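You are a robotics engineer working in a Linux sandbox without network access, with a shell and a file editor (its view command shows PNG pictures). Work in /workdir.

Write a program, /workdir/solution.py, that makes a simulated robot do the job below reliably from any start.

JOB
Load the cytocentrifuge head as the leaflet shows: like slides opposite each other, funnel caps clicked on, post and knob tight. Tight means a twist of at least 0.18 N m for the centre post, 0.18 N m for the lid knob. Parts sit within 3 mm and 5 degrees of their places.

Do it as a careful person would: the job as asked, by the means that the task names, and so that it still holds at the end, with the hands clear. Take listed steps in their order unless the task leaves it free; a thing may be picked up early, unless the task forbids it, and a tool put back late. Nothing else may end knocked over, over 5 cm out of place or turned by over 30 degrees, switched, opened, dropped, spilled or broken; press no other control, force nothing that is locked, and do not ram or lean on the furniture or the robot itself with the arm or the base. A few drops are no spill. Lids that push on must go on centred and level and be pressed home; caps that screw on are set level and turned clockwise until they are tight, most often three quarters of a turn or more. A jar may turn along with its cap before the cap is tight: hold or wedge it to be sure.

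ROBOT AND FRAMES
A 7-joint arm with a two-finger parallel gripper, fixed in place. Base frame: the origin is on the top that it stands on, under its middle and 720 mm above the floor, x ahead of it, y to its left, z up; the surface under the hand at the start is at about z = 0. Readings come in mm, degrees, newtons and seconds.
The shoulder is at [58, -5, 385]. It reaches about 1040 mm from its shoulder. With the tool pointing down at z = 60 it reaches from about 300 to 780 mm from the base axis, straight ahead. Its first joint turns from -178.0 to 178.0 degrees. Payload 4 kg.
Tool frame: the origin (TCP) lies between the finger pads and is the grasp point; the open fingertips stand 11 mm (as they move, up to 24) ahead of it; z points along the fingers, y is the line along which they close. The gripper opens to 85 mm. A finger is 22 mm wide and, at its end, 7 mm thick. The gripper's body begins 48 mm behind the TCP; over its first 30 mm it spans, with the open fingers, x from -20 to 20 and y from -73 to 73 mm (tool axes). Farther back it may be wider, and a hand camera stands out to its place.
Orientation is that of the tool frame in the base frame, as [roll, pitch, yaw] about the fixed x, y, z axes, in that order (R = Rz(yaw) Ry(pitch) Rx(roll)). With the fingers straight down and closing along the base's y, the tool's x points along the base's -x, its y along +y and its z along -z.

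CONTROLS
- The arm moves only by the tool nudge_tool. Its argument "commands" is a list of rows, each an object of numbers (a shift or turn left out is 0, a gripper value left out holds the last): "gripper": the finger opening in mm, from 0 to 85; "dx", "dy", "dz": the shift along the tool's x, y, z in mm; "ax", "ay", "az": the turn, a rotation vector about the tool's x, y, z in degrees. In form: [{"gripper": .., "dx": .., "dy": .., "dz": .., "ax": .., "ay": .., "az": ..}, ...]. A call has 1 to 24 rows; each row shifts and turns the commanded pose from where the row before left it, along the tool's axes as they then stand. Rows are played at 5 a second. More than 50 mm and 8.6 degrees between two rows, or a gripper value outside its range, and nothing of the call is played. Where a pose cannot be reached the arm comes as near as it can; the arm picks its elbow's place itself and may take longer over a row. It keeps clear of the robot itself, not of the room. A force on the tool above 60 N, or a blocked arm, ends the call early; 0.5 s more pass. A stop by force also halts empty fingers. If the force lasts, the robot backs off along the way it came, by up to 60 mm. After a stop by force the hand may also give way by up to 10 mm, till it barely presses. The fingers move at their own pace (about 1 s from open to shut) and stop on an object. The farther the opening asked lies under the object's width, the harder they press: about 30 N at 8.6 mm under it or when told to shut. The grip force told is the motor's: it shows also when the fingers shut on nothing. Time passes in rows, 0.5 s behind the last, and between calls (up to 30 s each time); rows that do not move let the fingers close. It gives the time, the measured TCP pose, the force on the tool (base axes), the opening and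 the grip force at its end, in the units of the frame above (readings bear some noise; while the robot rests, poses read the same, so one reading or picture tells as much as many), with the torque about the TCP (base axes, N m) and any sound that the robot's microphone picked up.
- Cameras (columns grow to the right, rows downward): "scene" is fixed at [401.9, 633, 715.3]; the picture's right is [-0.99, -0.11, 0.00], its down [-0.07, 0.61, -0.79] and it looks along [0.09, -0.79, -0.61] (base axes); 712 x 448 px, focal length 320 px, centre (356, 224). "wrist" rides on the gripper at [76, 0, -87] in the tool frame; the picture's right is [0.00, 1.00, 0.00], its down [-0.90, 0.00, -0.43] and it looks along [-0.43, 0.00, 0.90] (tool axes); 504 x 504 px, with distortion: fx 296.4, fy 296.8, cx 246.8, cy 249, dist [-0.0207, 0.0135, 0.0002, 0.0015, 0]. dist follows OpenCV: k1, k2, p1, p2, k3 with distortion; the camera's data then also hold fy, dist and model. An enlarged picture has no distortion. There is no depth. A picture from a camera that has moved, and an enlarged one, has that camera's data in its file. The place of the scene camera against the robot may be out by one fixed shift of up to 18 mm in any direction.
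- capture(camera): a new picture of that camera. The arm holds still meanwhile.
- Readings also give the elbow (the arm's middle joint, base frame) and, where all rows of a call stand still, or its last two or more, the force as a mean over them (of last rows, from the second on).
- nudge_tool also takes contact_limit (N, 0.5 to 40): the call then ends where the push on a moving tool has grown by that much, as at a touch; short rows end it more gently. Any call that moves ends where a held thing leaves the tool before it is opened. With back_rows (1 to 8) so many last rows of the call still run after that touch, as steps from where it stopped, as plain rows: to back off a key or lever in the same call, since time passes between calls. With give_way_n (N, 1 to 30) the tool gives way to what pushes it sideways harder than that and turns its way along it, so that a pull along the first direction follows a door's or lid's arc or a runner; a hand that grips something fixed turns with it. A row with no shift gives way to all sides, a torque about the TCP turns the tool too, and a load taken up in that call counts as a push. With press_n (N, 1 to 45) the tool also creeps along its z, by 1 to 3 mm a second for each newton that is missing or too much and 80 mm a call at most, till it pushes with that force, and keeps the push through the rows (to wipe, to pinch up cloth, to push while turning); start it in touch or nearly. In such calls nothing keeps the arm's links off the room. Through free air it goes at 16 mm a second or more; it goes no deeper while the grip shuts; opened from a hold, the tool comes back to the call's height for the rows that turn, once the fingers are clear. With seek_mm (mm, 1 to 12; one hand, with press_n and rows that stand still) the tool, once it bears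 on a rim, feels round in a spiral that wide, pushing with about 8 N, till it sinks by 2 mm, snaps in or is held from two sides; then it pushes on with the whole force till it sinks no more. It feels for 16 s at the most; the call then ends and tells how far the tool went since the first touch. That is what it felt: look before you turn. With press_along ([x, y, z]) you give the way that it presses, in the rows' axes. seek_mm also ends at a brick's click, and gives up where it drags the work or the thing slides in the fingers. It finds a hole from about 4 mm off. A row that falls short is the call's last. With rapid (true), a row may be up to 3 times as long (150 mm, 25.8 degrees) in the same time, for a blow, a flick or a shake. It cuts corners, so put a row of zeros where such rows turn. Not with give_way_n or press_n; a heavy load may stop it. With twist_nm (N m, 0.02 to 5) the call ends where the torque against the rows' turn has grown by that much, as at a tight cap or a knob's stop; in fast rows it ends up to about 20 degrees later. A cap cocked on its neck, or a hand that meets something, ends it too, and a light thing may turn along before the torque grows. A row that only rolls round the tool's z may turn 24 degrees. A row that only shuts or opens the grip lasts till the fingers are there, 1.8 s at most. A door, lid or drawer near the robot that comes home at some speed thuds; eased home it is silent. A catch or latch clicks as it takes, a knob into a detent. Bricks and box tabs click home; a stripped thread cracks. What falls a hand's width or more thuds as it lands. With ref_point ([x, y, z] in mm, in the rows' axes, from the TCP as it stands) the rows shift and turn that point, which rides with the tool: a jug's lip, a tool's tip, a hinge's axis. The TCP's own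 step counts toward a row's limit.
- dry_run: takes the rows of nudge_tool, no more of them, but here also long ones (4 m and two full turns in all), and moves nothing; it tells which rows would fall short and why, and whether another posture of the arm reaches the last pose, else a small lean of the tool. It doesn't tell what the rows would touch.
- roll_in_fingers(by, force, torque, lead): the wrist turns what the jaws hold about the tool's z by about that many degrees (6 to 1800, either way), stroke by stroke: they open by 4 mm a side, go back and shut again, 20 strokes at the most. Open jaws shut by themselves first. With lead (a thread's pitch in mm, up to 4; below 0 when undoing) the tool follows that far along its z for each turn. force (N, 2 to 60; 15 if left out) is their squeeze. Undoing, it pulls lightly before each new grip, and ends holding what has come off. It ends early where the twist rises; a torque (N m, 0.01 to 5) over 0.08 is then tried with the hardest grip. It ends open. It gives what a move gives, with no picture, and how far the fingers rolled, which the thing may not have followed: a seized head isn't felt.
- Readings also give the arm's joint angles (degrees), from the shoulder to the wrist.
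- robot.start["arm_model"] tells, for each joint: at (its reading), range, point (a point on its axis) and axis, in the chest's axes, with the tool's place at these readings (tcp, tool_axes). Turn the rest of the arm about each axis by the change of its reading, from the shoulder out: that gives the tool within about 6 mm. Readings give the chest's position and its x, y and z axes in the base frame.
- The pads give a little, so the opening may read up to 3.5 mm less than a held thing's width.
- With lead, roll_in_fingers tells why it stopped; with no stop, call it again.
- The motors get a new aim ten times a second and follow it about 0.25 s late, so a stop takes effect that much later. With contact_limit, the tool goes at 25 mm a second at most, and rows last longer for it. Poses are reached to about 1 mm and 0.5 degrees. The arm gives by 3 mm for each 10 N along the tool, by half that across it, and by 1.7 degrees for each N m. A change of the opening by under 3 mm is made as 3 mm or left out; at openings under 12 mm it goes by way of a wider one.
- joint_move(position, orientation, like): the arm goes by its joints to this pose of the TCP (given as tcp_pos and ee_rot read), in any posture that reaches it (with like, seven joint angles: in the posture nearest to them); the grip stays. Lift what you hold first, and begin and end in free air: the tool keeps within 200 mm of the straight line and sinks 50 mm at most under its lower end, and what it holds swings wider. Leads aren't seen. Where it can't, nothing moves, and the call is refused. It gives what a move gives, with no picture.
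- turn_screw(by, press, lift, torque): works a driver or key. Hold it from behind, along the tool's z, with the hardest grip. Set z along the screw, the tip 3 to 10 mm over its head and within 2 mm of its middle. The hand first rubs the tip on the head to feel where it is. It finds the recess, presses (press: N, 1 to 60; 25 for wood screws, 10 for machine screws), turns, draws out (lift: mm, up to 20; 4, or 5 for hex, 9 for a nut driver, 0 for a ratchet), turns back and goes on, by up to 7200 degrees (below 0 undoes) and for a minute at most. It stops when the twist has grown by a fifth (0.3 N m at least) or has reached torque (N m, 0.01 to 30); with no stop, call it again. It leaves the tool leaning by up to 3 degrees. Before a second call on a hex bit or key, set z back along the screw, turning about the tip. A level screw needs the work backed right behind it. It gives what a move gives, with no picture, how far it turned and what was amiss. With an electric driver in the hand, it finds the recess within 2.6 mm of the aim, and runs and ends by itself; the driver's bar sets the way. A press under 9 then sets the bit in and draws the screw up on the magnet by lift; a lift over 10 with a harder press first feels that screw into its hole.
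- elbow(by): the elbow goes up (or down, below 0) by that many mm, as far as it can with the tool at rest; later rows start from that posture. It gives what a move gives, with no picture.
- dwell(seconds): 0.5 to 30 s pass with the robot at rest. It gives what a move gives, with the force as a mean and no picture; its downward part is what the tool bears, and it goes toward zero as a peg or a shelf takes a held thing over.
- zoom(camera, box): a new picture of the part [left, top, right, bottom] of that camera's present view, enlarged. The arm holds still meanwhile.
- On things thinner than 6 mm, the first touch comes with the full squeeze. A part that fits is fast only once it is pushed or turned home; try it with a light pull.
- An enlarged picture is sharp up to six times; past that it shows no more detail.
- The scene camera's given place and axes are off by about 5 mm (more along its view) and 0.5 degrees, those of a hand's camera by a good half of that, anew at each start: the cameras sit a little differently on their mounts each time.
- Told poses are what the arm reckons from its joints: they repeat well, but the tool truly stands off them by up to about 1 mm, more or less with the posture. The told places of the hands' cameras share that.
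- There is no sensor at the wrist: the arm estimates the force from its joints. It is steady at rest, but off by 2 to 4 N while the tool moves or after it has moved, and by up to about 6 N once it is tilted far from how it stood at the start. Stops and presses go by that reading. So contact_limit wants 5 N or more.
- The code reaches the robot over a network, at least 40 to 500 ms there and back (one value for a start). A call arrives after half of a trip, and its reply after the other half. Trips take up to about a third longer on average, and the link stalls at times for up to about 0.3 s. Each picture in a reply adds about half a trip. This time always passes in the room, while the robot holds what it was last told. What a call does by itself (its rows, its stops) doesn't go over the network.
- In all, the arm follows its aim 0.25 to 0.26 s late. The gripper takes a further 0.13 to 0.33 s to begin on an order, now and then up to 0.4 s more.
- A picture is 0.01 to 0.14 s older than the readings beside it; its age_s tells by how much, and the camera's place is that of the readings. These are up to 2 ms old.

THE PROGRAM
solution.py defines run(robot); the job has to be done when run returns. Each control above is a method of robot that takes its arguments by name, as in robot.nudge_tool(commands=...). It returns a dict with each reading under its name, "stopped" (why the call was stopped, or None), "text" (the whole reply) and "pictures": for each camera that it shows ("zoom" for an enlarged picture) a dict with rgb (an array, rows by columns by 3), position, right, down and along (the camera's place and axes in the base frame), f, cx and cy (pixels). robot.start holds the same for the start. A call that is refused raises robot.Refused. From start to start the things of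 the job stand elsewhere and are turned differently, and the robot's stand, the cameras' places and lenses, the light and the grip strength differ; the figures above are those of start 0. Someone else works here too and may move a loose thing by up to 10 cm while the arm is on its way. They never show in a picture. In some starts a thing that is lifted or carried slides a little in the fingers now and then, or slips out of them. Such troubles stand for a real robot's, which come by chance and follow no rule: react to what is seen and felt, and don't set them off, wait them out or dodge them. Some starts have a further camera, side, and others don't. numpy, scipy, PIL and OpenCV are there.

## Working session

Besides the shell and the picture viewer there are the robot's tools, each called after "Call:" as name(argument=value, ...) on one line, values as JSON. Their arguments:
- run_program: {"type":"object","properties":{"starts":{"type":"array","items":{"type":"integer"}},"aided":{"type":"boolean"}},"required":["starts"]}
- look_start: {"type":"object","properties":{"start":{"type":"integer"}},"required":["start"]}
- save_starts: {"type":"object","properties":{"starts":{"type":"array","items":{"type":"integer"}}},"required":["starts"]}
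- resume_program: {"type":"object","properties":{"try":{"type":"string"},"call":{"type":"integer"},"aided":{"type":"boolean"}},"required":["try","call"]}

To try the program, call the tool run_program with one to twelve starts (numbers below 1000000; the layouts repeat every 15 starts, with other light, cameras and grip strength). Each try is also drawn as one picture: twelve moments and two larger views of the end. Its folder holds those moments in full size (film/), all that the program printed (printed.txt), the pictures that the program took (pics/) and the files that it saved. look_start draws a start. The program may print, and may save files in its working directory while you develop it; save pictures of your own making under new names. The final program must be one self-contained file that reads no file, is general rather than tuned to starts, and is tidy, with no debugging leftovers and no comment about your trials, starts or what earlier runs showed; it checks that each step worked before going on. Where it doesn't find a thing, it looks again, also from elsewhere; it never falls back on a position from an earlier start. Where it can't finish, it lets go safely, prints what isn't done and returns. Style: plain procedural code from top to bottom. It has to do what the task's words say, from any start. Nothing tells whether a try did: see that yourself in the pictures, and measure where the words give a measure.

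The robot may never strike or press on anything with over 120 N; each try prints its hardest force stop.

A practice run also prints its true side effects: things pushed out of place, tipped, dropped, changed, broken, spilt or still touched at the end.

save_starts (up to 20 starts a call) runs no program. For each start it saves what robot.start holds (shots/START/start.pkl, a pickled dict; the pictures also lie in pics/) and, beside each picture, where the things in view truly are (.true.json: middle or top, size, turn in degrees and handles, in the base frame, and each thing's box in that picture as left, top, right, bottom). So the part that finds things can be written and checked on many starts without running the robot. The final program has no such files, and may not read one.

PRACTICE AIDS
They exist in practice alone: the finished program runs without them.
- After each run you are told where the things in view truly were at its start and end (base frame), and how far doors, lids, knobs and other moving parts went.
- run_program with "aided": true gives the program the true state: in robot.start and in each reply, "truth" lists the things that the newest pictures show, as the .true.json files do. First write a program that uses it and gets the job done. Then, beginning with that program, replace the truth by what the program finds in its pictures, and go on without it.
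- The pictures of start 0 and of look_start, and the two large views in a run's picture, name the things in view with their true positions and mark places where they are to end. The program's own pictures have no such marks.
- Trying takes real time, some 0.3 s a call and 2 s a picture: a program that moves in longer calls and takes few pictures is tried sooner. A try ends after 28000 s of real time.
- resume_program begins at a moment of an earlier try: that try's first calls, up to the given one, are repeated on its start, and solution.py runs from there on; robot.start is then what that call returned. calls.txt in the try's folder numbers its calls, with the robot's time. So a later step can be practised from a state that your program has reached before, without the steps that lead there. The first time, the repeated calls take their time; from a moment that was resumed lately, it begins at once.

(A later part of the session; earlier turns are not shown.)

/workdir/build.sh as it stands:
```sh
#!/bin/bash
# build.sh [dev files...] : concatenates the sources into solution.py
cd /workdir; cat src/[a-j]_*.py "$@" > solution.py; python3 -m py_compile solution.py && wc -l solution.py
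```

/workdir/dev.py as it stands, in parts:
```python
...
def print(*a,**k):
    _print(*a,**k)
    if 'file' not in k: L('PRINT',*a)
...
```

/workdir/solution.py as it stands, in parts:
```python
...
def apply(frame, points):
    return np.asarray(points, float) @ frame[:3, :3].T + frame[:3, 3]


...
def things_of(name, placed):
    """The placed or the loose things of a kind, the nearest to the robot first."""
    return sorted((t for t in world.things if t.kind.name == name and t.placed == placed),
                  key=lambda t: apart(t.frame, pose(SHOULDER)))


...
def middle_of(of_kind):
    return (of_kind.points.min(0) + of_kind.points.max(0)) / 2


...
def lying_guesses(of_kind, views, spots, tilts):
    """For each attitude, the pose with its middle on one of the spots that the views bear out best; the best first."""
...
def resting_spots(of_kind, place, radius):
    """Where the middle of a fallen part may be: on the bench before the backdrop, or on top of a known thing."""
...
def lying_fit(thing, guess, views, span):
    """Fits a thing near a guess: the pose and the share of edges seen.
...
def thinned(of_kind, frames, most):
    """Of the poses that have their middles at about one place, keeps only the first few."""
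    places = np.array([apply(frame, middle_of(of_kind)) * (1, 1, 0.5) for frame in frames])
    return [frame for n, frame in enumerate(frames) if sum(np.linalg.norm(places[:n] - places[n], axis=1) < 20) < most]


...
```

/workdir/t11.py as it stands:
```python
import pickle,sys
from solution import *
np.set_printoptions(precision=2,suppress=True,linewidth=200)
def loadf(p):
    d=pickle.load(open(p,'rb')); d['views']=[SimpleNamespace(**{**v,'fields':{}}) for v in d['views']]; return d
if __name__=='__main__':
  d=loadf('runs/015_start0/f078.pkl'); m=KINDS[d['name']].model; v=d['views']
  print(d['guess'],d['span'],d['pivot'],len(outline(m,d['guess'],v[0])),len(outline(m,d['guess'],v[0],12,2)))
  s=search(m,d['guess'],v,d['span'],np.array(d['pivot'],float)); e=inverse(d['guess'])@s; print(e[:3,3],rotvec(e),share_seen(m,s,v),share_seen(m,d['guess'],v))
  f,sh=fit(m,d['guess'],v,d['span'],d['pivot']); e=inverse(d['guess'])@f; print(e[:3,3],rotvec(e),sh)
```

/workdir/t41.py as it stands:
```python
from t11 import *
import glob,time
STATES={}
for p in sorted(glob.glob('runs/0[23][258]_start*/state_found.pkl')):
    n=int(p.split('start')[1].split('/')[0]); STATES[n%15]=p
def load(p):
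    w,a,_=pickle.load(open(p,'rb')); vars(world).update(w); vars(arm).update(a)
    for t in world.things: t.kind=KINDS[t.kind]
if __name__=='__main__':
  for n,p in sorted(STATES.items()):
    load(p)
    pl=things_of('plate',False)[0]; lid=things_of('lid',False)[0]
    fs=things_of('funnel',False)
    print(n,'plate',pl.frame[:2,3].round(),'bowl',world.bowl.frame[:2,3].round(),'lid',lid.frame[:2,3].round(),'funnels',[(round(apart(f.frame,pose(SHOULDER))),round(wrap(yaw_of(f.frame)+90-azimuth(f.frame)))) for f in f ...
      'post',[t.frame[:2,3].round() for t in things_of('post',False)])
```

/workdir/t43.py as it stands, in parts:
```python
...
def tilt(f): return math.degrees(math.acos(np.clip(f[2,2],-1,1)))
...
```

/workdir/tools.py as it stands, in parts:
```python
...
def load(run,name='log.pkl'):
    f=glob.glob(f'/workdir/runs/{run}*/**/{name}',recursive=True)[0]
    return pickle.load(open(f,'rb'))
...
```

```bash
cd /workdir && cat t67.py; cat t43.py; cat exp13.py; cat dev.py; free -m; nproc
```

```text
from t43 import *
import solution as S
run,wide,close=sys.argv[1:4]
load(f'runs/{run}/state_caps.pkl')
W=loadf(f'runs/{run}/f{wide}.pkl')['views']; C=loadf(f'runs/{run}/f{close}.pkl')
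t=things_of('lid',False)[0]; t.fallen=True; t.frame=C['was']; k=t.kind
for v in W: v.solids=v.solids[:6]
D=lambda f:'%s tilt %.0f'%(apply(f,middle_of(k)).round(),tilt(f))
for tilts in ((0,12,24,90,180),):
    t0=time.time()
    g=thinned(k,lying_guesses(k,W,resting_spots(k,apply(t.frame,middle_of(k)),110),tilts),3)
    fits=[lying_fit(t,x,W,(5,5,8,20,20,25)) for x in g[:40]]
    print(tilts,[D(x) for x in g[:3]],'%.0fs'%(time.time()-t0)); 
    fits.sort(key=lambda r:-r[1]); print('   ',[(D(f),round(s,2)) for f,s in fits[:4]],flush=True)
S.close_views=lambda *a:C['views']
print(lies_at(t,fits[0][0]),D(t.frame),lying_rating(t,t.frame,C['views']))
from t41 import *
def tilt(f): return math.degrees(math.acos(np.clip(f[2,2],-1,1)))
def stage(name):
    order=['plate','post','clip','slide','funnel','cap','lid','knob']
    for t in world.things:
        t.fallen=False
        if t.kind.name in order[:order.index(name)]:
            t.placed=True; k=t.kind.name; B=world.bowl.frame; i=[o for o in world.things if o.kind is t.kind]; i=[j for j,o in enumerate(i) if o is t][0]
            P=B@pose((0,0,12)); C=P@POCKETS[i]
            t.frame={'plate':P,'post':P@pose((0,0,24.5)),'clip':C,'slide':C@pose((0,4.2,6)),'funnel':C@pose((0,-2,6)),'cap':C@pose((0,-21,63.5)),'lid':B@pose((0,0,32))}[k]
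def desc(f): return 'tilt%.0f up%s yaw%.0f'%(tilt(f),f[2,:3].round(1),bearing(f[:3,2]) if 20<tilt(f)<160 else yaw_of(f))
def chain(t):
    for i in range(6):
        t0=time.time()
        t.shunned=[]
        try: f,p,g=righting_step(t)
        except TypeError: print('   none %.0fs'%(time.time()-t0),flush=True); break
        print('  ',desc(f),'w',p.width,'flaw',p.flaw,'lean %.0f/%.0f'%(180-tilt(f@p.tool),180-tilt(g@p.tool)),'roll %.0f/%.0f'%(roll_of(f@p.tool),roll_of(g@p.tool)),'->',desc(g),g[:3,3].round(),'%.0fs'%(time.time()-t0),flush=True)
        t.frame=shifted(g,-3*UP)
        for laid,settled in ways_to_lie(t.kind):
            if np.allclose(attitude(0,*laid)[2],g[2,:3]): t.frame=over_tray(t,g[:3,:3]@attitude(0,*laid).T@attitude(0,*settled[int(time.time())%len(settled)]),0)
        if tilt(g)<40: break
if __name__=='__main__':
  for a in sys.argv[1:]:
    n,name,ti,sp=a.split(':'); load(STATES[int(n)]); stage(name); t=things_of(name,False)[-1]; k=t.kind
    t.frame=over_tray(t,attitude(30,int(ti),int(sp)),0); print(a,len(pinches(k)))
    chain(t)

# ======== experiment: the whole job, letting go of some parts in mid-carry and losing track of the head
DROP=SimpleNamespace(rng=None,left=None,count=0)
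CHANCE=dict(clip=0.0,funnel=0.15,knob=0.0,post=0.0,cap=0.25,plate=1,lid=1,slide=0)
_play,_take2=play,take
def take(thing,grasp):
    DROP.left=None
    if not thing.placed and not getattr(thing,'dropped',0) and DROP.rng.random()<CHANCE[thing.kind.name]:
        DROP.left=int(DROP.rng.integers(9,34)); thing.dropped=1
    return _take2(thing,grasp)
def play(rows,**o):
    if arm.part is None: DROP.left=DROP.left if sys._getframe(2).f_code.co_name in ('grip',) else None
    if arm.part is not None and DROP.left is not None and not o:
        if DROP.left<len(rows):
            i,DROP.left=DROP.left,None
            rows=[dict(r) for r in rows[:i+2]]; rows[i]['gripper']=float(arm.opening+16)
            L('DROP',arm.part.kind.name,i)
            note(arm.robot.nudge_tool(commands=rows[:24])); arm.aim,arm.aim_known=arm.tool,False
            if i>=24: note(arm.robot.nudge_tool(commands=[{'gripper':float(arm.opening+16)}]))
            return _play([{'gripper':0.0},{'dz':0.0}]) or 'dropped'
        DROP.left-=len(rows)
    return _play(rows,**o)
_likely=likely_poses
def likely_poses(thing,patch):
    DROP.count+=1
    if DROP.count>16: raise RuntimeError('enough')
    r=_likely(thing,patch); L('PATCH',patch[:2,3].round(),*[desc(thing.kind,f) for f in r]); return r
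_insert=insert
def insert(host,seat):
    if 0 and DROP.rng.random()<{'cap':0.35,'lid':0.3,'knob':0.3}.get(arm.part.kind.name,0.12) and DROP.left is None:
        a=head_anchor(); d=DROP.rng.uniform(30,100)*heading(DROP.rng.uniform(0,360)); y=DROP.rng.uniform(-4,4)
        L('MOVED true',a.frame[:3,3],'y%.1f'%yaw_of(a.frame),'by',d,'%.1f'%y)
        relocate(a,upright(a.frame[:3,3]+d,yaw_of(a.frame)+y))
    return _insert(host,seat)
_fh=find_head
def find_head():
    _fh(); a=head_anchor(); L('HEADFOUND',a.frame[:3,3],'y%.1f'%yaw_of(a.frame))
def run(robot):
    DROP.rng=np.random.default_rng(int(np.array(robot.start['pictures']['wrist']['rgb']).sum())+1)
    dev_run(robot)


# ================= development harness =================
import pickle,sys,time,traceback,os
cv2.setNumThreads(1)
np.set_printoptions(precision=1,suppress=True,linewidth=200)
DEV=SimpleNamespace(calls=0,shots=[],views=[],log=open('log.txt','w'),truth=None,t0=time.time())
def tilt_of(frame): return math.degrees(math.acos(min(1.0, abs(frame[2, 2]))))
def L(*a): print(DEV.calls,*a,file=DEV.log,flush=True)
class Spy:
    def __init__(s,r): s.r=r; s.start=r.start; s.Refused=r.Refused
    def __getattr__(s,n):
        def f(**k):
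            rep=getattr(s.r,n)(**k); DEV.calls+=1
            if rep.get('truth'): DEV.truth=rep['truth']
            if n!='zoom':
                o={a:b for a,b in k.items() if a!='commands'}
                txt=rep['text']; extra=[l for l in txt.split('\n') if any(w in l.lower() for w in ('sound','click','thud','crack','roll','heard'))]
                L(n,len(k.get('commands',())),o or '','t%.0f/%.0f'%(rep.get('clock',0),time.time()-DEV.t0),np.array(rep['tcp_pos']),'F',np.array(rep['ft_force']),'Tz %.2f'%rep['ft_torque'][2],'op',rep['opening'],rep['grasp_force'],'J',np.array(rep['joint angles']).round().astype(int),(rep['stopped'] or '')[:110],*extra)
            return rep
        return f
def _overlay(view,model,frame,label):
    x=view.image/max(1,np.percentile(view.image,99.5)); im=np.ascontiguousarray((x.clip(0,1)**0.7*255).astype(np.uint8))
    pc=outline(model,frame,view)
    if len(pc):
        n,off,w=find_edges(view,apply(frame,pc),3)
        for q,o,ww in zip(project(view,apply(frame,pc)),off,w):
            for s in q[1::3]: cv2.rectangle(im,tuple(s.round().astype(int)),tuple(s.round().astype(int)+1),(0,255,0) if ww>0 and abs(o)<1.6 else (255,0,0),-1)
    cv2.putText(im,label,(3,18),0,0.6,(255,255,0),2); return im
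_fit,_measure=fit,measure
def measure(thing,views,span,model=None,pivot=None):
    global fit
    if sys._getframe(1).f_code.co_name=='rated': return _measure(thing,views,span,model,pivot)
    def spyfit(model,guess,vs,span,pivot,*a,**k):
        f,s=_fit(model,guess,vs,span,pivot,*a,**k); d=inverse(guess)@f
        who=sys._getframe(4).f_code.co_name; n=len(DEV.shots); DEV.shots.append(n)
        L('  FIT',n,who,thing.kind.name,'%.2f'%s,'d',d[:3,3],rotvec(d),'at',f[:3,3],'y%.1f tilt%.1f'%(yaw_of(f),tilt_of(f)))
        cv2.imwrite('f%03d.jpg'%n,_overlay(vs[0],model,f,'%d %s %s %.2f'%(n,who,thing.kind.name,s))[:,:,::-1])
        pickle.dump(dict(views=[dict(vars(v),image=v.image.astype(np.uint8),fields={}) for v in vs],name=thing.kind.name,guess=guess,frame=f,span=span,pivot=pivot,tool=arm.tool,who=who),open('f%03d.pkl'%n,'wb'))
        return f,s
    fit=lambda *a,**k: spyfit(*a,**k)
    try: return _measure(thing,views,span,model,pivot)
    finally: fit=_fit
_survey=survey
def survey(n):
    v=_survey(n); DEV.views+=v if len(DEV.views)<38 else []; L('SURVEY',n); return v
def save_views():
    pickle.dump([dict(vars(v),image=v.image.astype(np.uint8),fields={}) for v in DEV.views],open('survey.pkl','wb'))
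def snap(tag):
    ks={id(t):t.kind for t in world.things}
    for t in world.things: t.kind=t.kind.name
    pickle.dump((vars(world),{k:v for k,v in vars(arm).items() if k!='robot'},DEV.calls),open('state_%s.pkl'%tag,'wb'))
    for t in world.things: t.kind=ks[id(t)]
    L('SNAP',tag,'real %.0fs'%(time.time()-DEV.t0))
def restore(robot,path):
    w,a,DEV.calls=pickle.load(open(path,'rb')); vars(world).update(w); vars(arm).update(a); arm.robot=robot
    for t in world.things: t.kind=KINDS[t.kind]; t.home=getattr(t,'home',t.frame); t.fallen=getattr(t,'fallen',False)
    note(robot.start)

_lower=lower
def lower(seat,entry,*a):
    h=_lower(seat,entry,*a); e=inverse(seat)@arm.part.frame; L('  LOWERED',arm.part.kind.name,e[:3,3],rotvec(e)); return h
_take=take
def take(thing,grasp):
    L('TAKE',thing.kind.name,grasp); return _take(thing,grasp)
def desc(k,f): return '%s tilt%.0f up%s low%.1f'%(apply(f,middle_of(k)).round(),math.degrees(math.acos(np.clip(f[2,2],-1,1))),np.array2string(f[2,:3],precision=2),apply(f,k.points)[:,2].min())
_close,_lies,_regrasp=close_views,lies_at,regrasp
def close_views(thing,place):
    DEV.close=_close(thing,place); return DEV.close
def lies_at(thing,guess):
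    place=apply(guess,middle_of(thing.kind)); was=thing.frame; ok=_lies(thing,guess); n=len(DEV.shots); DEV.shots.append(n); k=thing.kind; s=share_seen(k.model,thing.frame,DEV.close)
    L('LIES',n,k.name,place.round(),ok,desc(k,thing.frame) if ok else '','%.2f'%s)
    cv2.imwrite('f%03d.jpg'%n,np.hstack([_overlay(v,k.model,thing.frame,'%d lies %s %s %.2f'%(n,k.name,ok,s)) for v in DEV.close])[:,:,::-1])
    pickle.dump(dict(views=[dict(vars(v),fields={}) for v in DEV.close],name=k.name,frame=thing.frame,place=place,guess=guess,was=was,shunned=getattr(thing,"shunned",[]),truth=DEV.truth,white=world.white,things=[(o.kind.name,o.frame,o.home,o.placed) for o in world.things if o is not thing],home=thing.home),open('f%03d.pkl'%n,'wb'))
    return ok
def regrasp(thing,frame,pinch,goal):
    lean=lambda f: math.degrees(math.acos(np.clip(-(f@pinch.tool)[2,2],-1,1)))
    L('REGRASP',thing.kind.name,'w',pinch.width,'op',pinch.opening,'flaw %.0f lean %.0f/%.0f ->'%(pinch.flaw,lean(frame),lean(goal)),desc(thing.kind,goal)); return _regrasp(thing,frame,pinch,goal)
_print=print
def print(*a,**k):
    _print(*a,**k)
    if 'file' not in k: L('PRINT',*a)
_stock=take_stock
def take_stock(views,r):
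    _stock(views,r); save_views()
    for v in DEV.views: v.fields.clear()
    L('THINGS',*['%s%s y%.0f %.2f;'%(t.kind.name,t.frame[:2,3].round(),yaw_of(t.frame),t.share) for t in world.things if not t.placed])
_find=find_things
def find_things():
    _find(); L('mount',arm.mount_error[:3,3],rotvec(arm.mount_error)); snap('found')
def _wrap(n,f):
    def g(): f(); snap(n)
    return g
STEPS=tuple((n,_wrap(n,f)) for n,f in STEPS)
_run=run
def dev_run(robot,resume=None,until=None):
    global STEPS,begin,find_things
    robot=Spy(robot); names=[n for n,_ in STEPS]
    if until: STEPS=STEPS[:names.index(until)+1]
    if resume:
        tag=resume.split('_')[-1][:-4]; tag=tag+'s' if tag+'s' in names else tag
        STEPS=STEPS[names.index(tag)+1:] if tag in names else STEPS
        def begin(robot): restore(robot,resume); arm.heard=''
        def find_things(): pass
    try: _run(robot); _print('real %.0f s'%(time.time()-DEV.t0))
    except Exception: traceback.print_exc(file=sys.stdout); traceback.print_exc(file=DEV.log)
def run(robot): dev_run(robot)
               total        used        free      shared  buff/cache   available
Mem:            3984         391        2768          13        1084        3592
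Swap:              0           0           0
2
```

```bash
cd /workdir && cat src/a_head.py src/b_shapes.py src/c_vision.py
```

```text
"""Loads the cytocentrifuge head in the leaflet's order: carrier plate, centre post, clips, slides,
funnels, caps, lid, knob.

Each part is found by matching an edge model to pictures of the hand camera, is measured again in
the fingers, and is lowered into its measured seat with a limit on the force. Lengths are in mm,
angles in degrees, and a pose is a 4 x 4 matrix.
"""
import functools
import itertools
import math
from types import SimpleNamespace

import cv2
import numpy as np
from scipy.ndimage import gaussian_filter1d
from scipy.optimize import least_squares
from scipy.spatial import ConvexHull
from scipy.spatial.transform import Rotation

UP = np.array([0.0, 0.0, 1.0])


class Trouble(Exception):
    """A step that could not be done."""


# ---------------------------------------------------------------- poses

def turn(vector):
    return Rotation.from_rotvec(np.asarray(vector, float), degrees=True).as_matrix()


def rotvec(rot):
    return Rotation.from_matrix(rot[:3, :3]).as_rotvec(degrees=True)


def pose(place=(0, 0, 0), rot=None):
    result = np.eye(4)
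    result[:3, 3] = place
    if rot is not None:
        result[:3, :3] = rot[:3, :3]
    return result


def upright(place, yaw=0.0):
    return pose(place, turn([0, 0, yaw]))


def shifted(frame, by):
    return pose(frame[:3, 3] + by, frame)


def inverse(frame):
    return pose(-frame[:3, :3].T @ frame[:3, 3], frame[:3, :3].T)


def apply(frame, points):
    return np.asarray(points, float) @ frame[:3, :3].T + frame[:3, 3]


def heading(yaw):
    return np.array([math.cos(math.radians(yaw)), math.sin(math.radians(yaw)), 0.0])


def bearing(vector):
    return math.degrees(math.atan2(vector[1], vector[0]))


def yaw_of(frame):
    return bearing(frame[:3, 0])


def wrap(angle, period=360.0):
    return (angle + period / 2) % period - period / 2


def apart(a, b):
    """Level distance between two poses."""
    return float(np.linalg.norm(a[:2, 3] - b[:2, 3]))


# ---------------------------------------------------------------- edge models
# A shape has straight edges, rings (x, y, z, radius), drums (x, y, z0, radius0, z1, radius1) whose
# outline depends on the view, and convex solids that hide what lies behind them.

def shape(lines=(), rings=(), drums=(), solids=()):
    return SimpleNamespace(lines=list(lines), rings=list(rings), drums=list(drums), solids=list(solids))


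def joined(*shapes):
    return shape(*(sum((getattr(s, key) for s in shapes), []) for key in ("lines", "rings", "drums", "solids")))


def planes_of(corners):
    return np.unique(ConvexHull(corners).equations.round(5), axis=0)


def block(corners):
    corners = np.array(corners, float)
    planes = planes_of(corners)
    on = np.abs(corners @ planes[:, :3].T + planes[:, 3]) < 0.01
    lines = [corners[[i, j]] for i in range(len(corners)) for j in range(i) if (on[i] & on[j]).sum() >= 2]
    return shape(lines, solids=[planes])


def box(xs, ys, zs):
    return block([(x, y, z) for x in xs for y in ys for z in zs])


def wall_along_x(xs, section):
    return block([(x, y, z) for x in xs for y, z in section])


def wall_along_y(ys, section):
    return block([(x, y, z) for y in ys for x, z in section])


def drum(z0, r0, z1, r1, y=0.0, rims=(True, True)):
    ends = ((z0, r0), (z1, r1))
    corners = [np.array([0, y, z]) + r * heading(a) for z, r in ends for a in range(0, 360, 20)]
    rings = [(0, y, z, r) for (z, r), sharp in zip(ends, rims) if sharp]
    return shape(rings=rings, drums=[(0, y, z0, r0, z1, r1)], solids=[planes_of(corners)])


def moved_solids(solids, frame):
    back = inverse(frame)
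    return [planes @ back for planes in solids]


def moved(model, frame):
    """The shape in another upright frame."""
    rings = [(*apply(frame, ring[:3]), ring[3]) for ring in model.rings]
    drums = [(*apply(frame, (x, y, z0)), r0, z1 + frame[2, 3], r1) for x, y, z0, r0, z1, r1 in model.drums]
    return shape([apply(frame, line) for line in model.lines], rings, drums, moved_solids(model.solids, frame))


def with_twin(model):
    """The shape and its mirror image in x."""
    flip = np.diag([-1.0, 1.0, 1.0, 1.0])
    return joined(model, moved(model, flip))


def edgeless(model):
    """The shape without its edges: it only hides things."""
    return shape(solids=model.solids)


def polygon(*corners):
    return shape([np.array([corners[i - 1], corner], float) for i, corner in enumerate(corners)])


def points_of(model, step=7.0):
    """Points all along a shape's edges."""
    circles = model.rings + [(x, y, z, r) for x, y, z0, r0, z1, r1 in model.drums
                             for z, r in np.linspace((z0, r0), (z1, r1), int((z1 - z0) / step) + 2)]
    return np.concatenate([np.linspace(a, b, int(np.linalg.norm(b - a) / step) + 2) for a, b in model.lines]
                          + [[(x, y, z) + r * heading(a) for a in range(0, 360, 20)] for x, y, z, r in circles])


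# Every part has its origin at the middle of its foot. Clip, slide and funnel have y towards their back.
HUB = joined(block([(x * h, y * h, z) for h, z in ((8, 12), (8, 29), (6, 33)) for x in (-1, 1) for y in (-1, 1)]),
             drum(33, 4, 50.5, 4, rims=(False, False)), shape(rings=[(0, 0, 52, 3)]))
RIM = shape(rings=[(0, 0, 40.5, 100.4), (0, 0, 40.5, 97.9), (0, 0, 32.5, 89.8)])
BOWL = joined(HUB, RIM)
BOWL_STAVE = wall_along_x((-14, 14), [(90, 0), (101, 0), (101, 41), (97, 41), (90, 33)])
BOWL_WALL = joined(*[moved(BOWL_STAVE, upright((0, 0, 0), a)) for a in range(0, 360, 15)])
POCKET_WALL = np.array([(0, 0), (3, 0), (3, 12), (1.5, 12), (0, 9.5)])
POCKET = joined(with_twin(wall_along_y((-11.4, 11.4), POCKET_WALL + (17.4, 0))),
                *[wall_along_x((-17.4, 17.4), (POCKET_WALL + (8.4, 0)) * (s, 1)) for s in (-1, 1)])
POCKETS = [upright(70 * heading(a + 90) + 6 * UP, a) for a in (0, 90, 180, 270)]
PLATE = joined(drum(0, 86, 6, 86, rims=(False, True)), drum(6, 23.7, 24, 23.7, rims=(False, True)),
               polygon((8.3, 8.3, 24), (-8.3, 8.3, 24), (-8.3, -8.3, 24), (8.3, -8.3, 24)),
               *[moved(POCKET, seat) for seat in POCKETS])
POST = joined(drum(0, 13.9, 6, 13.9), drum(6, 11.9, 36, 11.9, rims=(False, False)),
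              drum(38, 12.8, 62, 12.8, rims=(False, False)), drum(62, 11.8, 69, 11.8, rims=(False, True)),
              drum(69, 3.85, 103.5, 3.85, rims=(False, False)), shape(rings=[(0, 0, 25, 12), (0, 0, 105.3, 3)]))
RIB = wall_along_x((10, 13.5), [(0.6, 0), (3.1, 0), (3.1, 48), (2.1, 52), (1.6, 52), (0.6, 48)])
CLIP = joined(wall_along_x((-17, 17), [(5, 0), (8, 0), (8, 58), (6.8, 58), (5, 54)]),
              with_twin(wall_along_y((-8, 5), [(13.6, 0), (17, 0), (17, 52), (15.4, 52), (13.6, 48)])),
              with_twin(wall_along_x((9, 13.6), [(-8, 0), (-3.7, 0), (-3.7, 48), (-5.6, 52), (-8, 52)])),
              box((-13.6, 13.6), (-8, 5), (0, 6)), edgeless(with_twin(RIB)))
SLIDE = joined(box((-13, 13), (-0.6, 0.6), (0, 76)),
               shape([np.array([(-13, y, 56), (13, y, 56)]) for y in (-0.6, 0.6)]))
CUP_Y = -19.0
FILTER_CARD = polygon((12.5, 1.9, 0.6), (-12.5, 1.9, 0.6), (-12.5, 1.9, 53.1), (12.5, 1.9, 53.1))
FUNNEL = joined(box((-13, 13), (-1.8, 1.75), (0, 53.9)), FILTER_CARD, edgeless(box((-5, 5), (CUP_Y, -1.9), (16, 26))),
                drum(14.5, 5.5, 49.6, 10.95, CUP_Y, (False, False)), drum(49.6, 10.95, 66, 10.95, CUP_Y, (False, True)),
                shape(rings=[(0, CUP_Y, 66, 8.9)]))
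FUNNEL_HOLDER = joined(with_twin(box((14.2, 16.6), (-5.1, 5.1), (0, 12.85))), drum(0, 4.75, 13.3, 4.75, CUP_Y),
                       *[box((-14.2, 14.2), (s * 2.75, s * 5.1), (0, 12.85)) for s in (-1, 1)])
CAP = joined(drum(0, 13.8, 10.5, 13.8, rims=(True, False)), shape(rings=[(0, 0, 11.6, 13.4), (0, 0, 0, 11.4)]))
KNOB = joined(drum(0, 10.9, 5.5, 10.9, rims=(True, False)), drum(5.5, 17, 20.5, 17, rims=(True, False)),
              shape(rings=[(0, 0, 21.7, 16.7)]))
LID_GRIP = joined(drum(77, 19, 95, 19), shape(rings=[(0, 0, 95, 4.7)]))
LID = joined(LID_GRIP, shape(rings=[(0, 0, 8, 96), (0, 0, 12, 96.3)]))
PEDESTAL = joined(box((-150, 130), (-135, 215), (75, 106)), moved(drum(0, 55, 400, 55), pose((60, 0, 0))))
BACKDROP = wall_along_x((-400, 400), [(140, 0), (215, 300), (300, 500), (600, 500), (600, 0)])
CAMERA_HOUSING = box((40, 110), (-27, 27), (-125, -79))
WRIST = box((-45, 45), (-45, 45), (-350, -150))


def fingertip(opening):
    """How far the fingertips stand ahead of the TCP."""
    return 24 - 13 * (min(opening, 85) / 85) ** 2.4


def hand_shape(opening):
    tip, gap = fingertip(opening), opening / 2
    pad = box((gap, gap + 7), (-11, 11), (tip - 38, tip))
    link = wall_along_y((-15, 15), [(gap + 7, tip - 13), (gap + 17, tip - 18), (gap + 2, tip - 40),
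                                    (60 + gap / 3, -48), (12, -60)])
    fingers = moved(with_twin(joined(pad, link)), upright((0, 0, 0), 90))
    return joined(fingers, box((-20, 20), (-70, 70), (-78, -48)), box((-66, 40), (-40, 40), (-150, -78)))


# ---------------------------------------------------------------- matching a shape to pictures
# A view holds a picture without distortion, its camera's pose (x right, y down, z along) and the
# solids that stand in its way.

def project(view, points):
    local = (points - view.camera[:3, 3]) @ view.camera[:3, :3]
    return local[..., :2] / np.maximum(local[..., 2:], 1.0) * view.focal + view.centre


def unproject(view, pixels, z):
    """Where the rays through these pixels meet the level z."""
    flat = (np.asarray(pixels, float) - view.centre) / view.focal
    rays = np.concatenate([flat, np.ones_like(flat[..., :1])], -1) @ view.camera[:3, :3].T
    return view.camera[:3, 3] + rays * ((z - view.camera[2, 3]) / np.minimum(rays[..., 2:], -1e-3))


def inside(view, pixels, margin=0):
    height, width = view.image.shape[:2]
    return ((pixels >= margin) & (pixels <= np.array([width, height]) - 1 - margin)).all(-1)


def hidden(points, eye, solids):
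    result = np.zeros(points.shape[:-1], bool)
    for planes in solids:
        start = points @ planes[:, :3].T + planes[:, 3] + 0.06
        slope = (eye - points) @ planes[:, :3].T
        crossing = -start / np.where(np.abs(slope) < 1e-9, 1e-9, slope)
        enter = np.where(slope <= -1e-9, crossing, 0).max(-1).clip(0)
        leave = np.where(slope > -1e-9, crossing, 1).min(-1).clip(None, 1)
        result |= enter < leave
    return result


def outline(model, frame, view, length=22, samples=8):
    """The shape's edges that a view shows, in pieces of about that many pixels: (piece, sample, xyz)."""
    eye = apply(inverse(frame), view.camera[:3, 3])
    step = length * np.linalg.norm(eye - 30 * UP) / view.focal
    lines = list(model.lines)
    for x, y, z0, r0, z1, r1 in model.drums:
        to_eye = eye - (x, y, z0)
        cosine = (r0 + (r1 - r0) / (z1 - z0) * to_eye[2]) / max(np.linalg.norm(to_eye[:2]), 1e-6)
        for side in (-1, 1) if abs(cosine) < 0.9 else ():
            out = heading(bearing(to_eye) + side * math.degrees(math.acos(cosine)))
            lines.append(np.array([(x, y, z0) + r0 * out, (x, y, z1) + r1 * out]))
    pieces = [np.zeros((0, samples, 3))]
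    for a, b in lines:
        count = max(1, round(np.linalg.norm(b - a) / step))
        share = (np.arange(count * samples) + 1.5) / (count * samples + 2)
        pieces.append((a + share[:, None] * (b - a)).reshape(count, samples, 3))
    straight = np.concatenate(pieces)
    touching = sum((straight @ planes[:, :3].T + planes[:, 3]).max(-1).mean(-1) < 0.02 for planes in model.solids)
    pieces = [straight[np.broadcast_to(touching < 2, len(straight))]]
    for x, y, z, radius in model.rings:
        count = max(6, round(2 * math.pi * radius / step))
        angle = np.arange(count * samples) * 2 * math.pi / (count * samples)
        ring = np.stack([x + radius * np.cos(angle), y + radius * np.sin(angle), np.full_like(angle, z)], -1)
        pieces.append(ring.reshape(count, samples, 3))
    pieces = np.concatenate(pieces)
    pixels = project(view, apply(frame, pieces))
    keep = inside(view, pixels, 3).all(1) & (np.linalg.norm(pixels[:, -1] - pixels[:, 0], axis=-1) > length / 5)
    pieces = pieces[keep]
    solids = model.solids + moved_solids(view.solids, inverse(frame))
    return pieces[~hidden(pieces[:, [0, samples // 2, -1]], eye, solids).any(1)]


def edge_field(view, blur):
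    """Edge directions as the cosine and sine of twice the angle, near 1 in size on any clear edge."""
    if not view.fields:
        smooth = cv2.GaussianBlur(view.image.astype(np.float32), (0, 0), 1.1)
        gx, gy = cv2.Sobel(smooth, -1, 1, 0), cv2.Sobel(smooth, -1, 0, 1)
        energy = (gx * gx + gy * gy).sum(-1)
        field = np.dstack([(gx * gx - gy * gy).sum(-1), (2 * gx * gy).sum(-1)])
        view.fields[0] = (field / (energy + 6 * np.median(energy[::2, ::2]) + 1e-3)[..., None]).astype(np.float16)
    if blur not in view.fields:
        view.fields[blur] = cv2.GaussianBlur(view.fields[0].astype(np.float32), (0, 0), blur).astype(np.float16)
    return view.fields[blur]


def agreement(view, pieces, rots, places, blur):
    """For each trial pose: how well the picture's edges run along the pieces."""
    if len(pieces) == 0:
        return np.zeros(len(rots))
    height, width = view.image.shape[:2]
    axes = view.camera[:3, :3].T
    to_camera = np.dstack([axes @ rots, (places - view.camera[:3, 3]) @ axes.T]).astype(np.float32)
    ends = np.vstack([np.concatenate([pieces[:, 0], pieces[:, -1]]).T, np.ones(2 * len(pieces))]).astype(np.float32)
    x, y, z = (to_camera[:, axis] @ ends for axis in range(3))
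    scale = np.float32(view.focal) / np.maximum(z, 1)
    (u0, u1), (v0, v1) = np.hsplit(x * scale, 2), np.hsplit(y * scale, 2)
    column = ((u0 + u1) / 2 + float(view.centre[0])).round().astype(int)
    row = ((v0 + v1) / 2 + float(view.centre[1])).round().astype(int)
    seen = (column >= 0) & (column < width) & (row >= 0) & (row < height)
    field = edge_field(view, blur).reshape(-1, 2).take((row * width + column) * seen, axis=0).astype(np.float32)
    du, dv = u1 - u0, v1 - v0
    value = (field[..., 0] * (dv * dv - du * du) - field[..., 1] * 2 * du * dv) / (du * du + dv * dv + 1e-9)
    return (value * seen).sum(1)


def varied(frame, changes, pivot):
    """Rotations and places of a pose after changes (shift, turn about a pivot), all in its own axes."""
    rots = frame[:3, :3] @ turn(changes[:, 3:])
    return rots, apply(frame, changes[:, :3] + pivot) - rots @ pivot


def changed(frame, change, pivot):
    rots, places = varied(frame, np.array([change]), pivot)
    return pose(places[0], rots[0])


def search(model, frame, views, span, pivot):
    """The best pose within a span about a guess, by a random search that narrows step by step."""
    random = np.random.default_rng(0)
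    outlines = [outline(model, frame, view, 12, 2) for view in views]
    outlines = [pieces[random.permutation(len(pieces))[:170]] for pieces in outlines]
    changes = random.uniform(-1, 1, (3000, 6)) * span
    changes[:500] *= 0.3
    for blur, spread, count in ((4, 0.12, 50), (2.5, 0.06, 25), (1.5, 0.03, 10), (1, 0.015, 4), (1, 0, 1)):
        rots, places = varied(frame, changes, pivot)
        score = sum(agreement(view, pieces, rots, places, blur) for view, pieces in zip(views, outlines))
        best = changes[np.argsort(-score)[:count]]
        changes = np.vstack([best, best[np.arange(1000) % count] + random.normal(0, spread, (1000, 6)) * span])
        changes = changes.clip(-1.3 * span, 1.3 * span)
    return changed(frame, best[0], pivot)


def find_edges(view, points, window):
    """For each piece: its normal, the offset of the edge found near it, and a weight."""
    pixels = project(view, points)
    along = pixels[:, -1] - pixels[:, 0]
    normal = along[:, ::-1] * (1, -1) / np.linalg.norm(along, axis=1, keepdims=True)
    offsets = np.arange(-window - 4, window + 5)
    grid = (pixels[:, :, None] + normal[:, None, None] * offsets[:, None]).astype(np.float32)
    strips = cv2.remap(view.image.astype(np.float32), grid.reshape(len(points), -1, 2), None, cv2.INTER_LINEAR,
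                       borderMode=cv2.BORDER_REPLICATE).reshape(len(points), -1, len(offsets), 3)
    slope = np.linalg.norm(gaussian_filter1d(strips.mean(1), 1.0, axis=1, order=1), axis=-1)
    before, here, after = slope[:, 3:-5], slope[:, 4:-4], slope[:, 5:-3]
    floor = np.percentile(slope, 25) * 2.5 + 0.15
    strength = np.where((here > before) & (here >= after) & (here > floor), here / (here + 2 * floor), 0)
    pick = (strength * np.exp(-(offsets[4:-4] / window) ** 2)).argmax(1)
    rows = np.arange(len(points))
    a, b, c = before[rows, pick], here[rows, pick], after[rows, pick]
    offset = offsets[4:-4][pick] + (0.5 * (a - c) / np.minimum(a - 2 * b + c, -1e-6)).clip(-0.5, 0.5)
    return normal, offset, strength[rows, pick]


def matches(model, frame, view, window):
    pieces = outline(model, frame, view)
    if len(pieces) == 0:
        return None
    normal, offset, weight = find_edges(view, apply(frame, pieces), window)
    return SimpleNamespace(view=view, points=pieces.mean(1), normal=normal, offset=offset, weight=weight,
                           goal=project(view, apply(frame, pieces.mean(1))) + normal * offset[:, None])


def misses(match, frame, view):
    return ((project(view, apply(frame, match.points)) - match.goal) * match.normal).sum(1) * match.weight


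def share_seen(model, frame, views):
    """The share of the shape's visible edges that the pictures confirm."""
    found = [m for m in (matches(model, frame, view, 3) for view in views) if m]
    hits = sum(int(((np.abs(m.offset) < 1.6) & (m.weight > 0)).sum()) for m in found)
    return hits / max(12, sum(len(m.offset) for m in found))


def refine(model, guess, frame, views, span, pivot):
    """Draws a pose near a guess onto the edges next to it; tells the share of the shape's edges seen there."""
    back = inverse(guess) @ frame
    change = np.concatenate([apply(back, pivot) - pivot, rotvec(back)])
    free = span > 0
    axes = np.diag(span)[free]

    def residuals(step):
        values = change + step @ axes
        trial = changed(guess, values, pivot)
        return np.concatenate([misses(m, trial, m.view) for m in found] + [values[free] / span[free]])

    for window in (5, 3, 3):
        found = [m for m in (matches(model, frame, view, window) for view in views) if m]
        step = least_squares(residuals, np.zeros(len(axes)), bounds=(-0.35, 0.35), loss="soft_l1", f_scale=0.4).x
        change = change + step @ axes
        frame = changed(guess, change, pivot)
    return frame, share_seen(model, frame, views)


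def fit(model, guess, views, span, pivot=(0, 0, 0)):
    """The pose of a shape near a guess, and the share of its edges seen there.

    The span gives how far the guess may be off: along and about the shape's own x, y and z."""
    span, pivot = np.array(span, float), np.array(pivot, float)
    starts = (search(model, guess, views, span, pivot), guess)
    return max((refine(model, guess, start, views, span, pivot) for start in starts), key=lambda result: result[1])


def mount_error_from(sights, frame):
    """How the camera truly sits, and the pose of one upright thing, from its matches in several views."""
    def unpack(values):
        return pose(values[:3], turn(values[3:6])), frame @ upright(values[6:9], values[9])

    def residuals(values):
        error, trial = unpack(values)
        for match in sights:
            match.view.camera = match.view.told @ error
        return np.concatenate([misses(m, trial, m.view) for m in sights] + [values / likely])

    likely = (3, 3, 5, 0.4, 0.4, 0.4, 50, 50, 0.1, 50)
    return unpack(least_squares(residuals, np.zeros(10), loss="soft_l1", f_scale=1.5).x)
```

```bash
cd /workdir && cat t41.py | head -30; for s in 61 63 64 69; do echo == $s; grep -E "DROP|PRINT|LIES|REGRASP|PATCH" runs/046_start$s/log.txt | head -12 | cut -c1-250; tail -3 runs/046_start$s/log.txt | cut -c1-200; cat runs/046_start$s/printed.txt | tail -5; done
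```

```text
from t11 import *
import glob,time
STATES={}
for p in sorted(glob.glob('runs/0[23][258]_start*/state_found.pkl')):
    n=int(p.split('start')[1].split('/')[0]); STATES[n%15]=p
def load(p):
    w,a,_=pickle.load(open(p,'rb')); vars(world).update(w); vars(arm).update(a)
    for t in world.things: t.kind=KINDS[t.kind]
if __name__=='__main__':
  for n,p in sorted(STATES.items()):
    load(p)
    pl=things_of('plate',False)[0]; lid=things_of('lid',False)[0]
    fs=things_of('funnel',False)
    print(n,'plate',pl.frame[:2,3].round(),'bowl',world.bowl.frame[:2,3].round(),'lid',lid.frame[:2,3].round(),'funnels',[(round(apart(f.frame,pose(SHOULDER))),round(wrap(yaw_of(f.frame)+90-azimuth(f.frame)))) for f in fs],
      'post',[t.frame[:2,3].round() for t in things_of('post',False)])
== 61
107 DROP plate 13
109 PRINT the plate has slipped out of the fingers
116 PATCH [439. -52.] [421. -66.  37.] tilt17 up[0.19 0.23 0.95] low0.6 [491. -35.  80.] tilt89 up[-0.72  0.7   0.02] low-6.2 [389. -17.  81.] tilt97 up[-0.86  0.49 -0.13] low-1.8
123 LIES 109 plate [421. -66.  37.] False  0.26
130 LIES 128 plate [491. -35.  80.] False  0.25
137 LIES 164 plate [389. -17.  81.] False  0.31
144 PATCH [349. 104.] [394.  21.  76.] tilt97 up[-0.58  0.8  -0.13] low-7.9 [342.  26.  78.] tilt89 up[ 1.   -0.01  0.01] low-7.7 [338.  -1.  84.] tilt83 up[0.73 0.67 0.12] low-2.8
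151 LIES 223 plate [394.  21.  76.] False  0.29
158 LIES 256 plate [342.  26.  78.] False  0.38
165 LIES 285 plate [338.  -1.  84.] False  0.32
172 PATCH [529. 104.] [441.  63.  81.] tilt92 up[-1.    0.   -0.04] low-4.8 [523.   1. 121.] tilt101 up[ 0.92  0.33 -0.19] low37.8 [504.  13.  79.] tilt104 up[ 0.68 -0.69 -0.25] low-2.1
179 LIES 313 plate [441.  63.  81.] False  0.27
    if DROP.count>16: raise RuntimeError('enough')
                      ^^^^^^^^^^^^^^^^^^^^^^^^^^^^
RuntimeError: enough
                                              ~~~~~~~~~~~~^^^^^^^^^^^^^^
  File "solution.py", line 2003, in likely_poses
    if DROP.count>16: raise RuntimeError('enough')
                      ^^^^^^^^^^^^^^^^^^^^^^^^^^^^
RuntimeError: enough
== 63
64 DROP plate 2
66 PRINT the plate has slipped out of the fingers
69 nudge_tool 16  t183/181 [537.5 -28.2 340.4] F [ 2.  -1.1 -3.7] Tz 0.02 op 0.0 25.4 J [-18  28 -22  84  11  70  82] 
71 nudge_tool 24  t190/186 [538.3   5.1 340.5] F [ 0.  -0.8 -3.7] Tz -0.12 op 0.0 25.7 J [ 13  27  19  85  -9  70 -84] 
72 nudge_tool 3  t191/187 [538.3   4.8 340.7] F [ 0.  -0.8 -3.9] Tz -0.12 op 0.0 26.0 J [ 13  27  19  85  -9  70 -84] 
the plate has slipped out of the fingers
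== 64
61 DROP plate 15
63 PRINT the plate has slipped out of the fingers
66 nudge_tool 16  t152/164 [323.5 -64.6 340.2] F [-1.3  1.5 -0.2] Tz -0.17 op 0.0 26.2 J [ -8   0   7 120   0  60  94] 
68 nudge_tool 24  t158/168 [330.  -31.9 340.2] F [-0.9 -1.7  0.4] Tz -0.08 op 0.0 26.6 J [ -5   0   2 120   0  60 -94] 
69 nudge_tool 3  t160/169 [330.  -32.  340.3] F [-0.9 -1.8  0.4] Tz -0.08 op 0.0 26.3 J [ -5   0   2 120   0  60 -94] 
the plate has slipped out of the fingers
== 69
58 DROP plate 8
60 PRINT the plate has slipped out of the fingers
67 PATCH [359. -63.] [394. -71.  79.] tilt97 up[ 0.    0.99 -0.12] low-4.1 [421. -74.  81.] tilt90 up[0.71 0.71 0.  ] low-4.6 [261. -50.  77.] tilt101 up[ 0.62  0.76 -0.2 ] low-4.6
74 LIES 70 plate [394. -71.  79.] False  0.25
81 LIES 84 plate [421. -74.  81.] False  0.25
88 LIES 110 plate [261. -50.  77.] False  0.20
95 PATCH [179. -63.] [254. -63.  80.] tilt103 up[-0.71 -0.67 -0.23] low-2.0 [232. -44.  80.] tilt91 up[-0.01 -1.   -0.01] low-4.7 [281. -30.  78.] tilt90 up[-0.69  0.72 -0.01] low-7.6
102 LIES 180 plate [254. -63.  80.] False  0.27
109 LIES 204 plate [232. -44.  80.] False  0.30
117 LIES 218 plate [281. -30.  78.] False  0.18
124 PATCH [269.  93.] [329.  51.  85.] tilt94 up[-0.6   0.8  -0.07] low0.7 [348.  75.  78.] tilt90 up[ 0.73  0.68 -0.  ] low-7.4
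131 LIES 282 plate [329.  51.  85.] False  0.24
    if DROP.count>16: raise RuntimeError('enough')
                      ^^^^^^^^^^^^^^^^^^^^^^^^^^^^
RuntimeError: enough
                                              ~~~~~~~~~~~~^^^^^^^^^^^^^^
  File "solution.py", line 2003, in likely_poses
    if DROP.count>16: raise RuntimeError('enough')
                      ^^^^^^^^^^^^^^^^^^^^^^^^^^^^
RuntimeError: enough
```

```bash
cd /workdir && export OMP_NUM_THREADS=1 && ./build.sh >/dev/null; cat t11.py | head -20; cat > t71.py <<'E'
from t43 import *
import solution as S, resource
run,wide,close=sys.argv[1:4]
load(f'runs/{run}/state_found.pkl')
W=loadf(f'runs/{run}/f{wide}.pkl')['views']; C=loadf(f'runs/{run}/f{close}.pkl')
t=things_of('plate',False)[0]; t.fallen=True; t.frame=C['was']; k=t.kind
print(len(W),[len(v.solids) for v in W],[v.image.shape for v in W])
for v in W: v.solids=v.solids[:6]
D=lambda f:'%s tilt %.0f'%(apply(f,middle_of(k)).round(),tilt(f))
rss=lambda: resource.getrusage(0).ru_maxrss//1024
print('rss',rss())
for tilts in ((0,12,24,180),):
    t0=time.time()
    sp=resting_spots(k,apply(t.frame,middle_of(k)),110); print(len(sp))
    g=thinned(k,lying_guesses(k,W,sp,tilts),3)
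    print(tilts,[D(x) for x in g[:6]],'%.0fs'%(time.time()-t0),'rss',rss(),flush=True); 
    fits=[lying_fit(t,x,W,(5,5,8,20,20,25)) for x in g[:40]]
    fits.sort(key=lambda r:-r[1]); print('   ',[(D(f),round(s,2)) for f,s in fits[:4]],'%.0fs'%(time.time()-t0),flush=True)
E
timeout 550 python3 t71.py 046_start69 017 070
```

```text
import pickle,sys
from solution import *
np.set_printoptions(precision=2,suppress=True,linewidth=200)
def loadf(p):
    d=pickle.load(open(p,'rb')); d['views']=[SimpleNamespace(**{**v,'fields':{}}) for v in d['views']]; return d
if __name__=='__main__':
  d=loadf('runs/015_start0/f078.pkl'); m=KINDS[d['name']].model; v=d['views']
  print(d['guess'],d['span'],d['pivot'],len(outline(m,d['guess'],v[0])),len(outline(m,d['guess'],v[0],12,2)))
  s=search(m,d['guess'],v,d['span'],np.array(d['pivot'],float)); e=inverse(d['guess'])@s; print(e[:3,3],rotvec(e),share_seen(m,s,v),share_seen(m,d['guess'],v))
  f,sh=fit(m,d['guess'],v,d['span'],d['pivot']); e=inverse(d['guess'])@f; print(e[:3,3],rotvec(e),sh)
3 [9, 9, 9] [(504, 504, 3), (504, 504, 3), (504, 504, 3)]
rss 97
28872
(0, 12, 24, 180) ['[340. -29.  10.] tilt 180', '[340. -29.  10.] tilt 180', '[340. -29.  10.] tilt 180', '[319. -15.  40.] tilt 24', '[319. -15.  40.] tilt 24', '[319. -15.  40.] tilt 24'] 245s rss 748
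    [('[320. -15.  40.] tilt 25', 0.35), ('[321. -15.  40.] tilt 25', 0.34), ('[364. -41.  65.] tilt 25', 0.32), ('[343. -32.  16.] tilt 166', 0)] 249s
```

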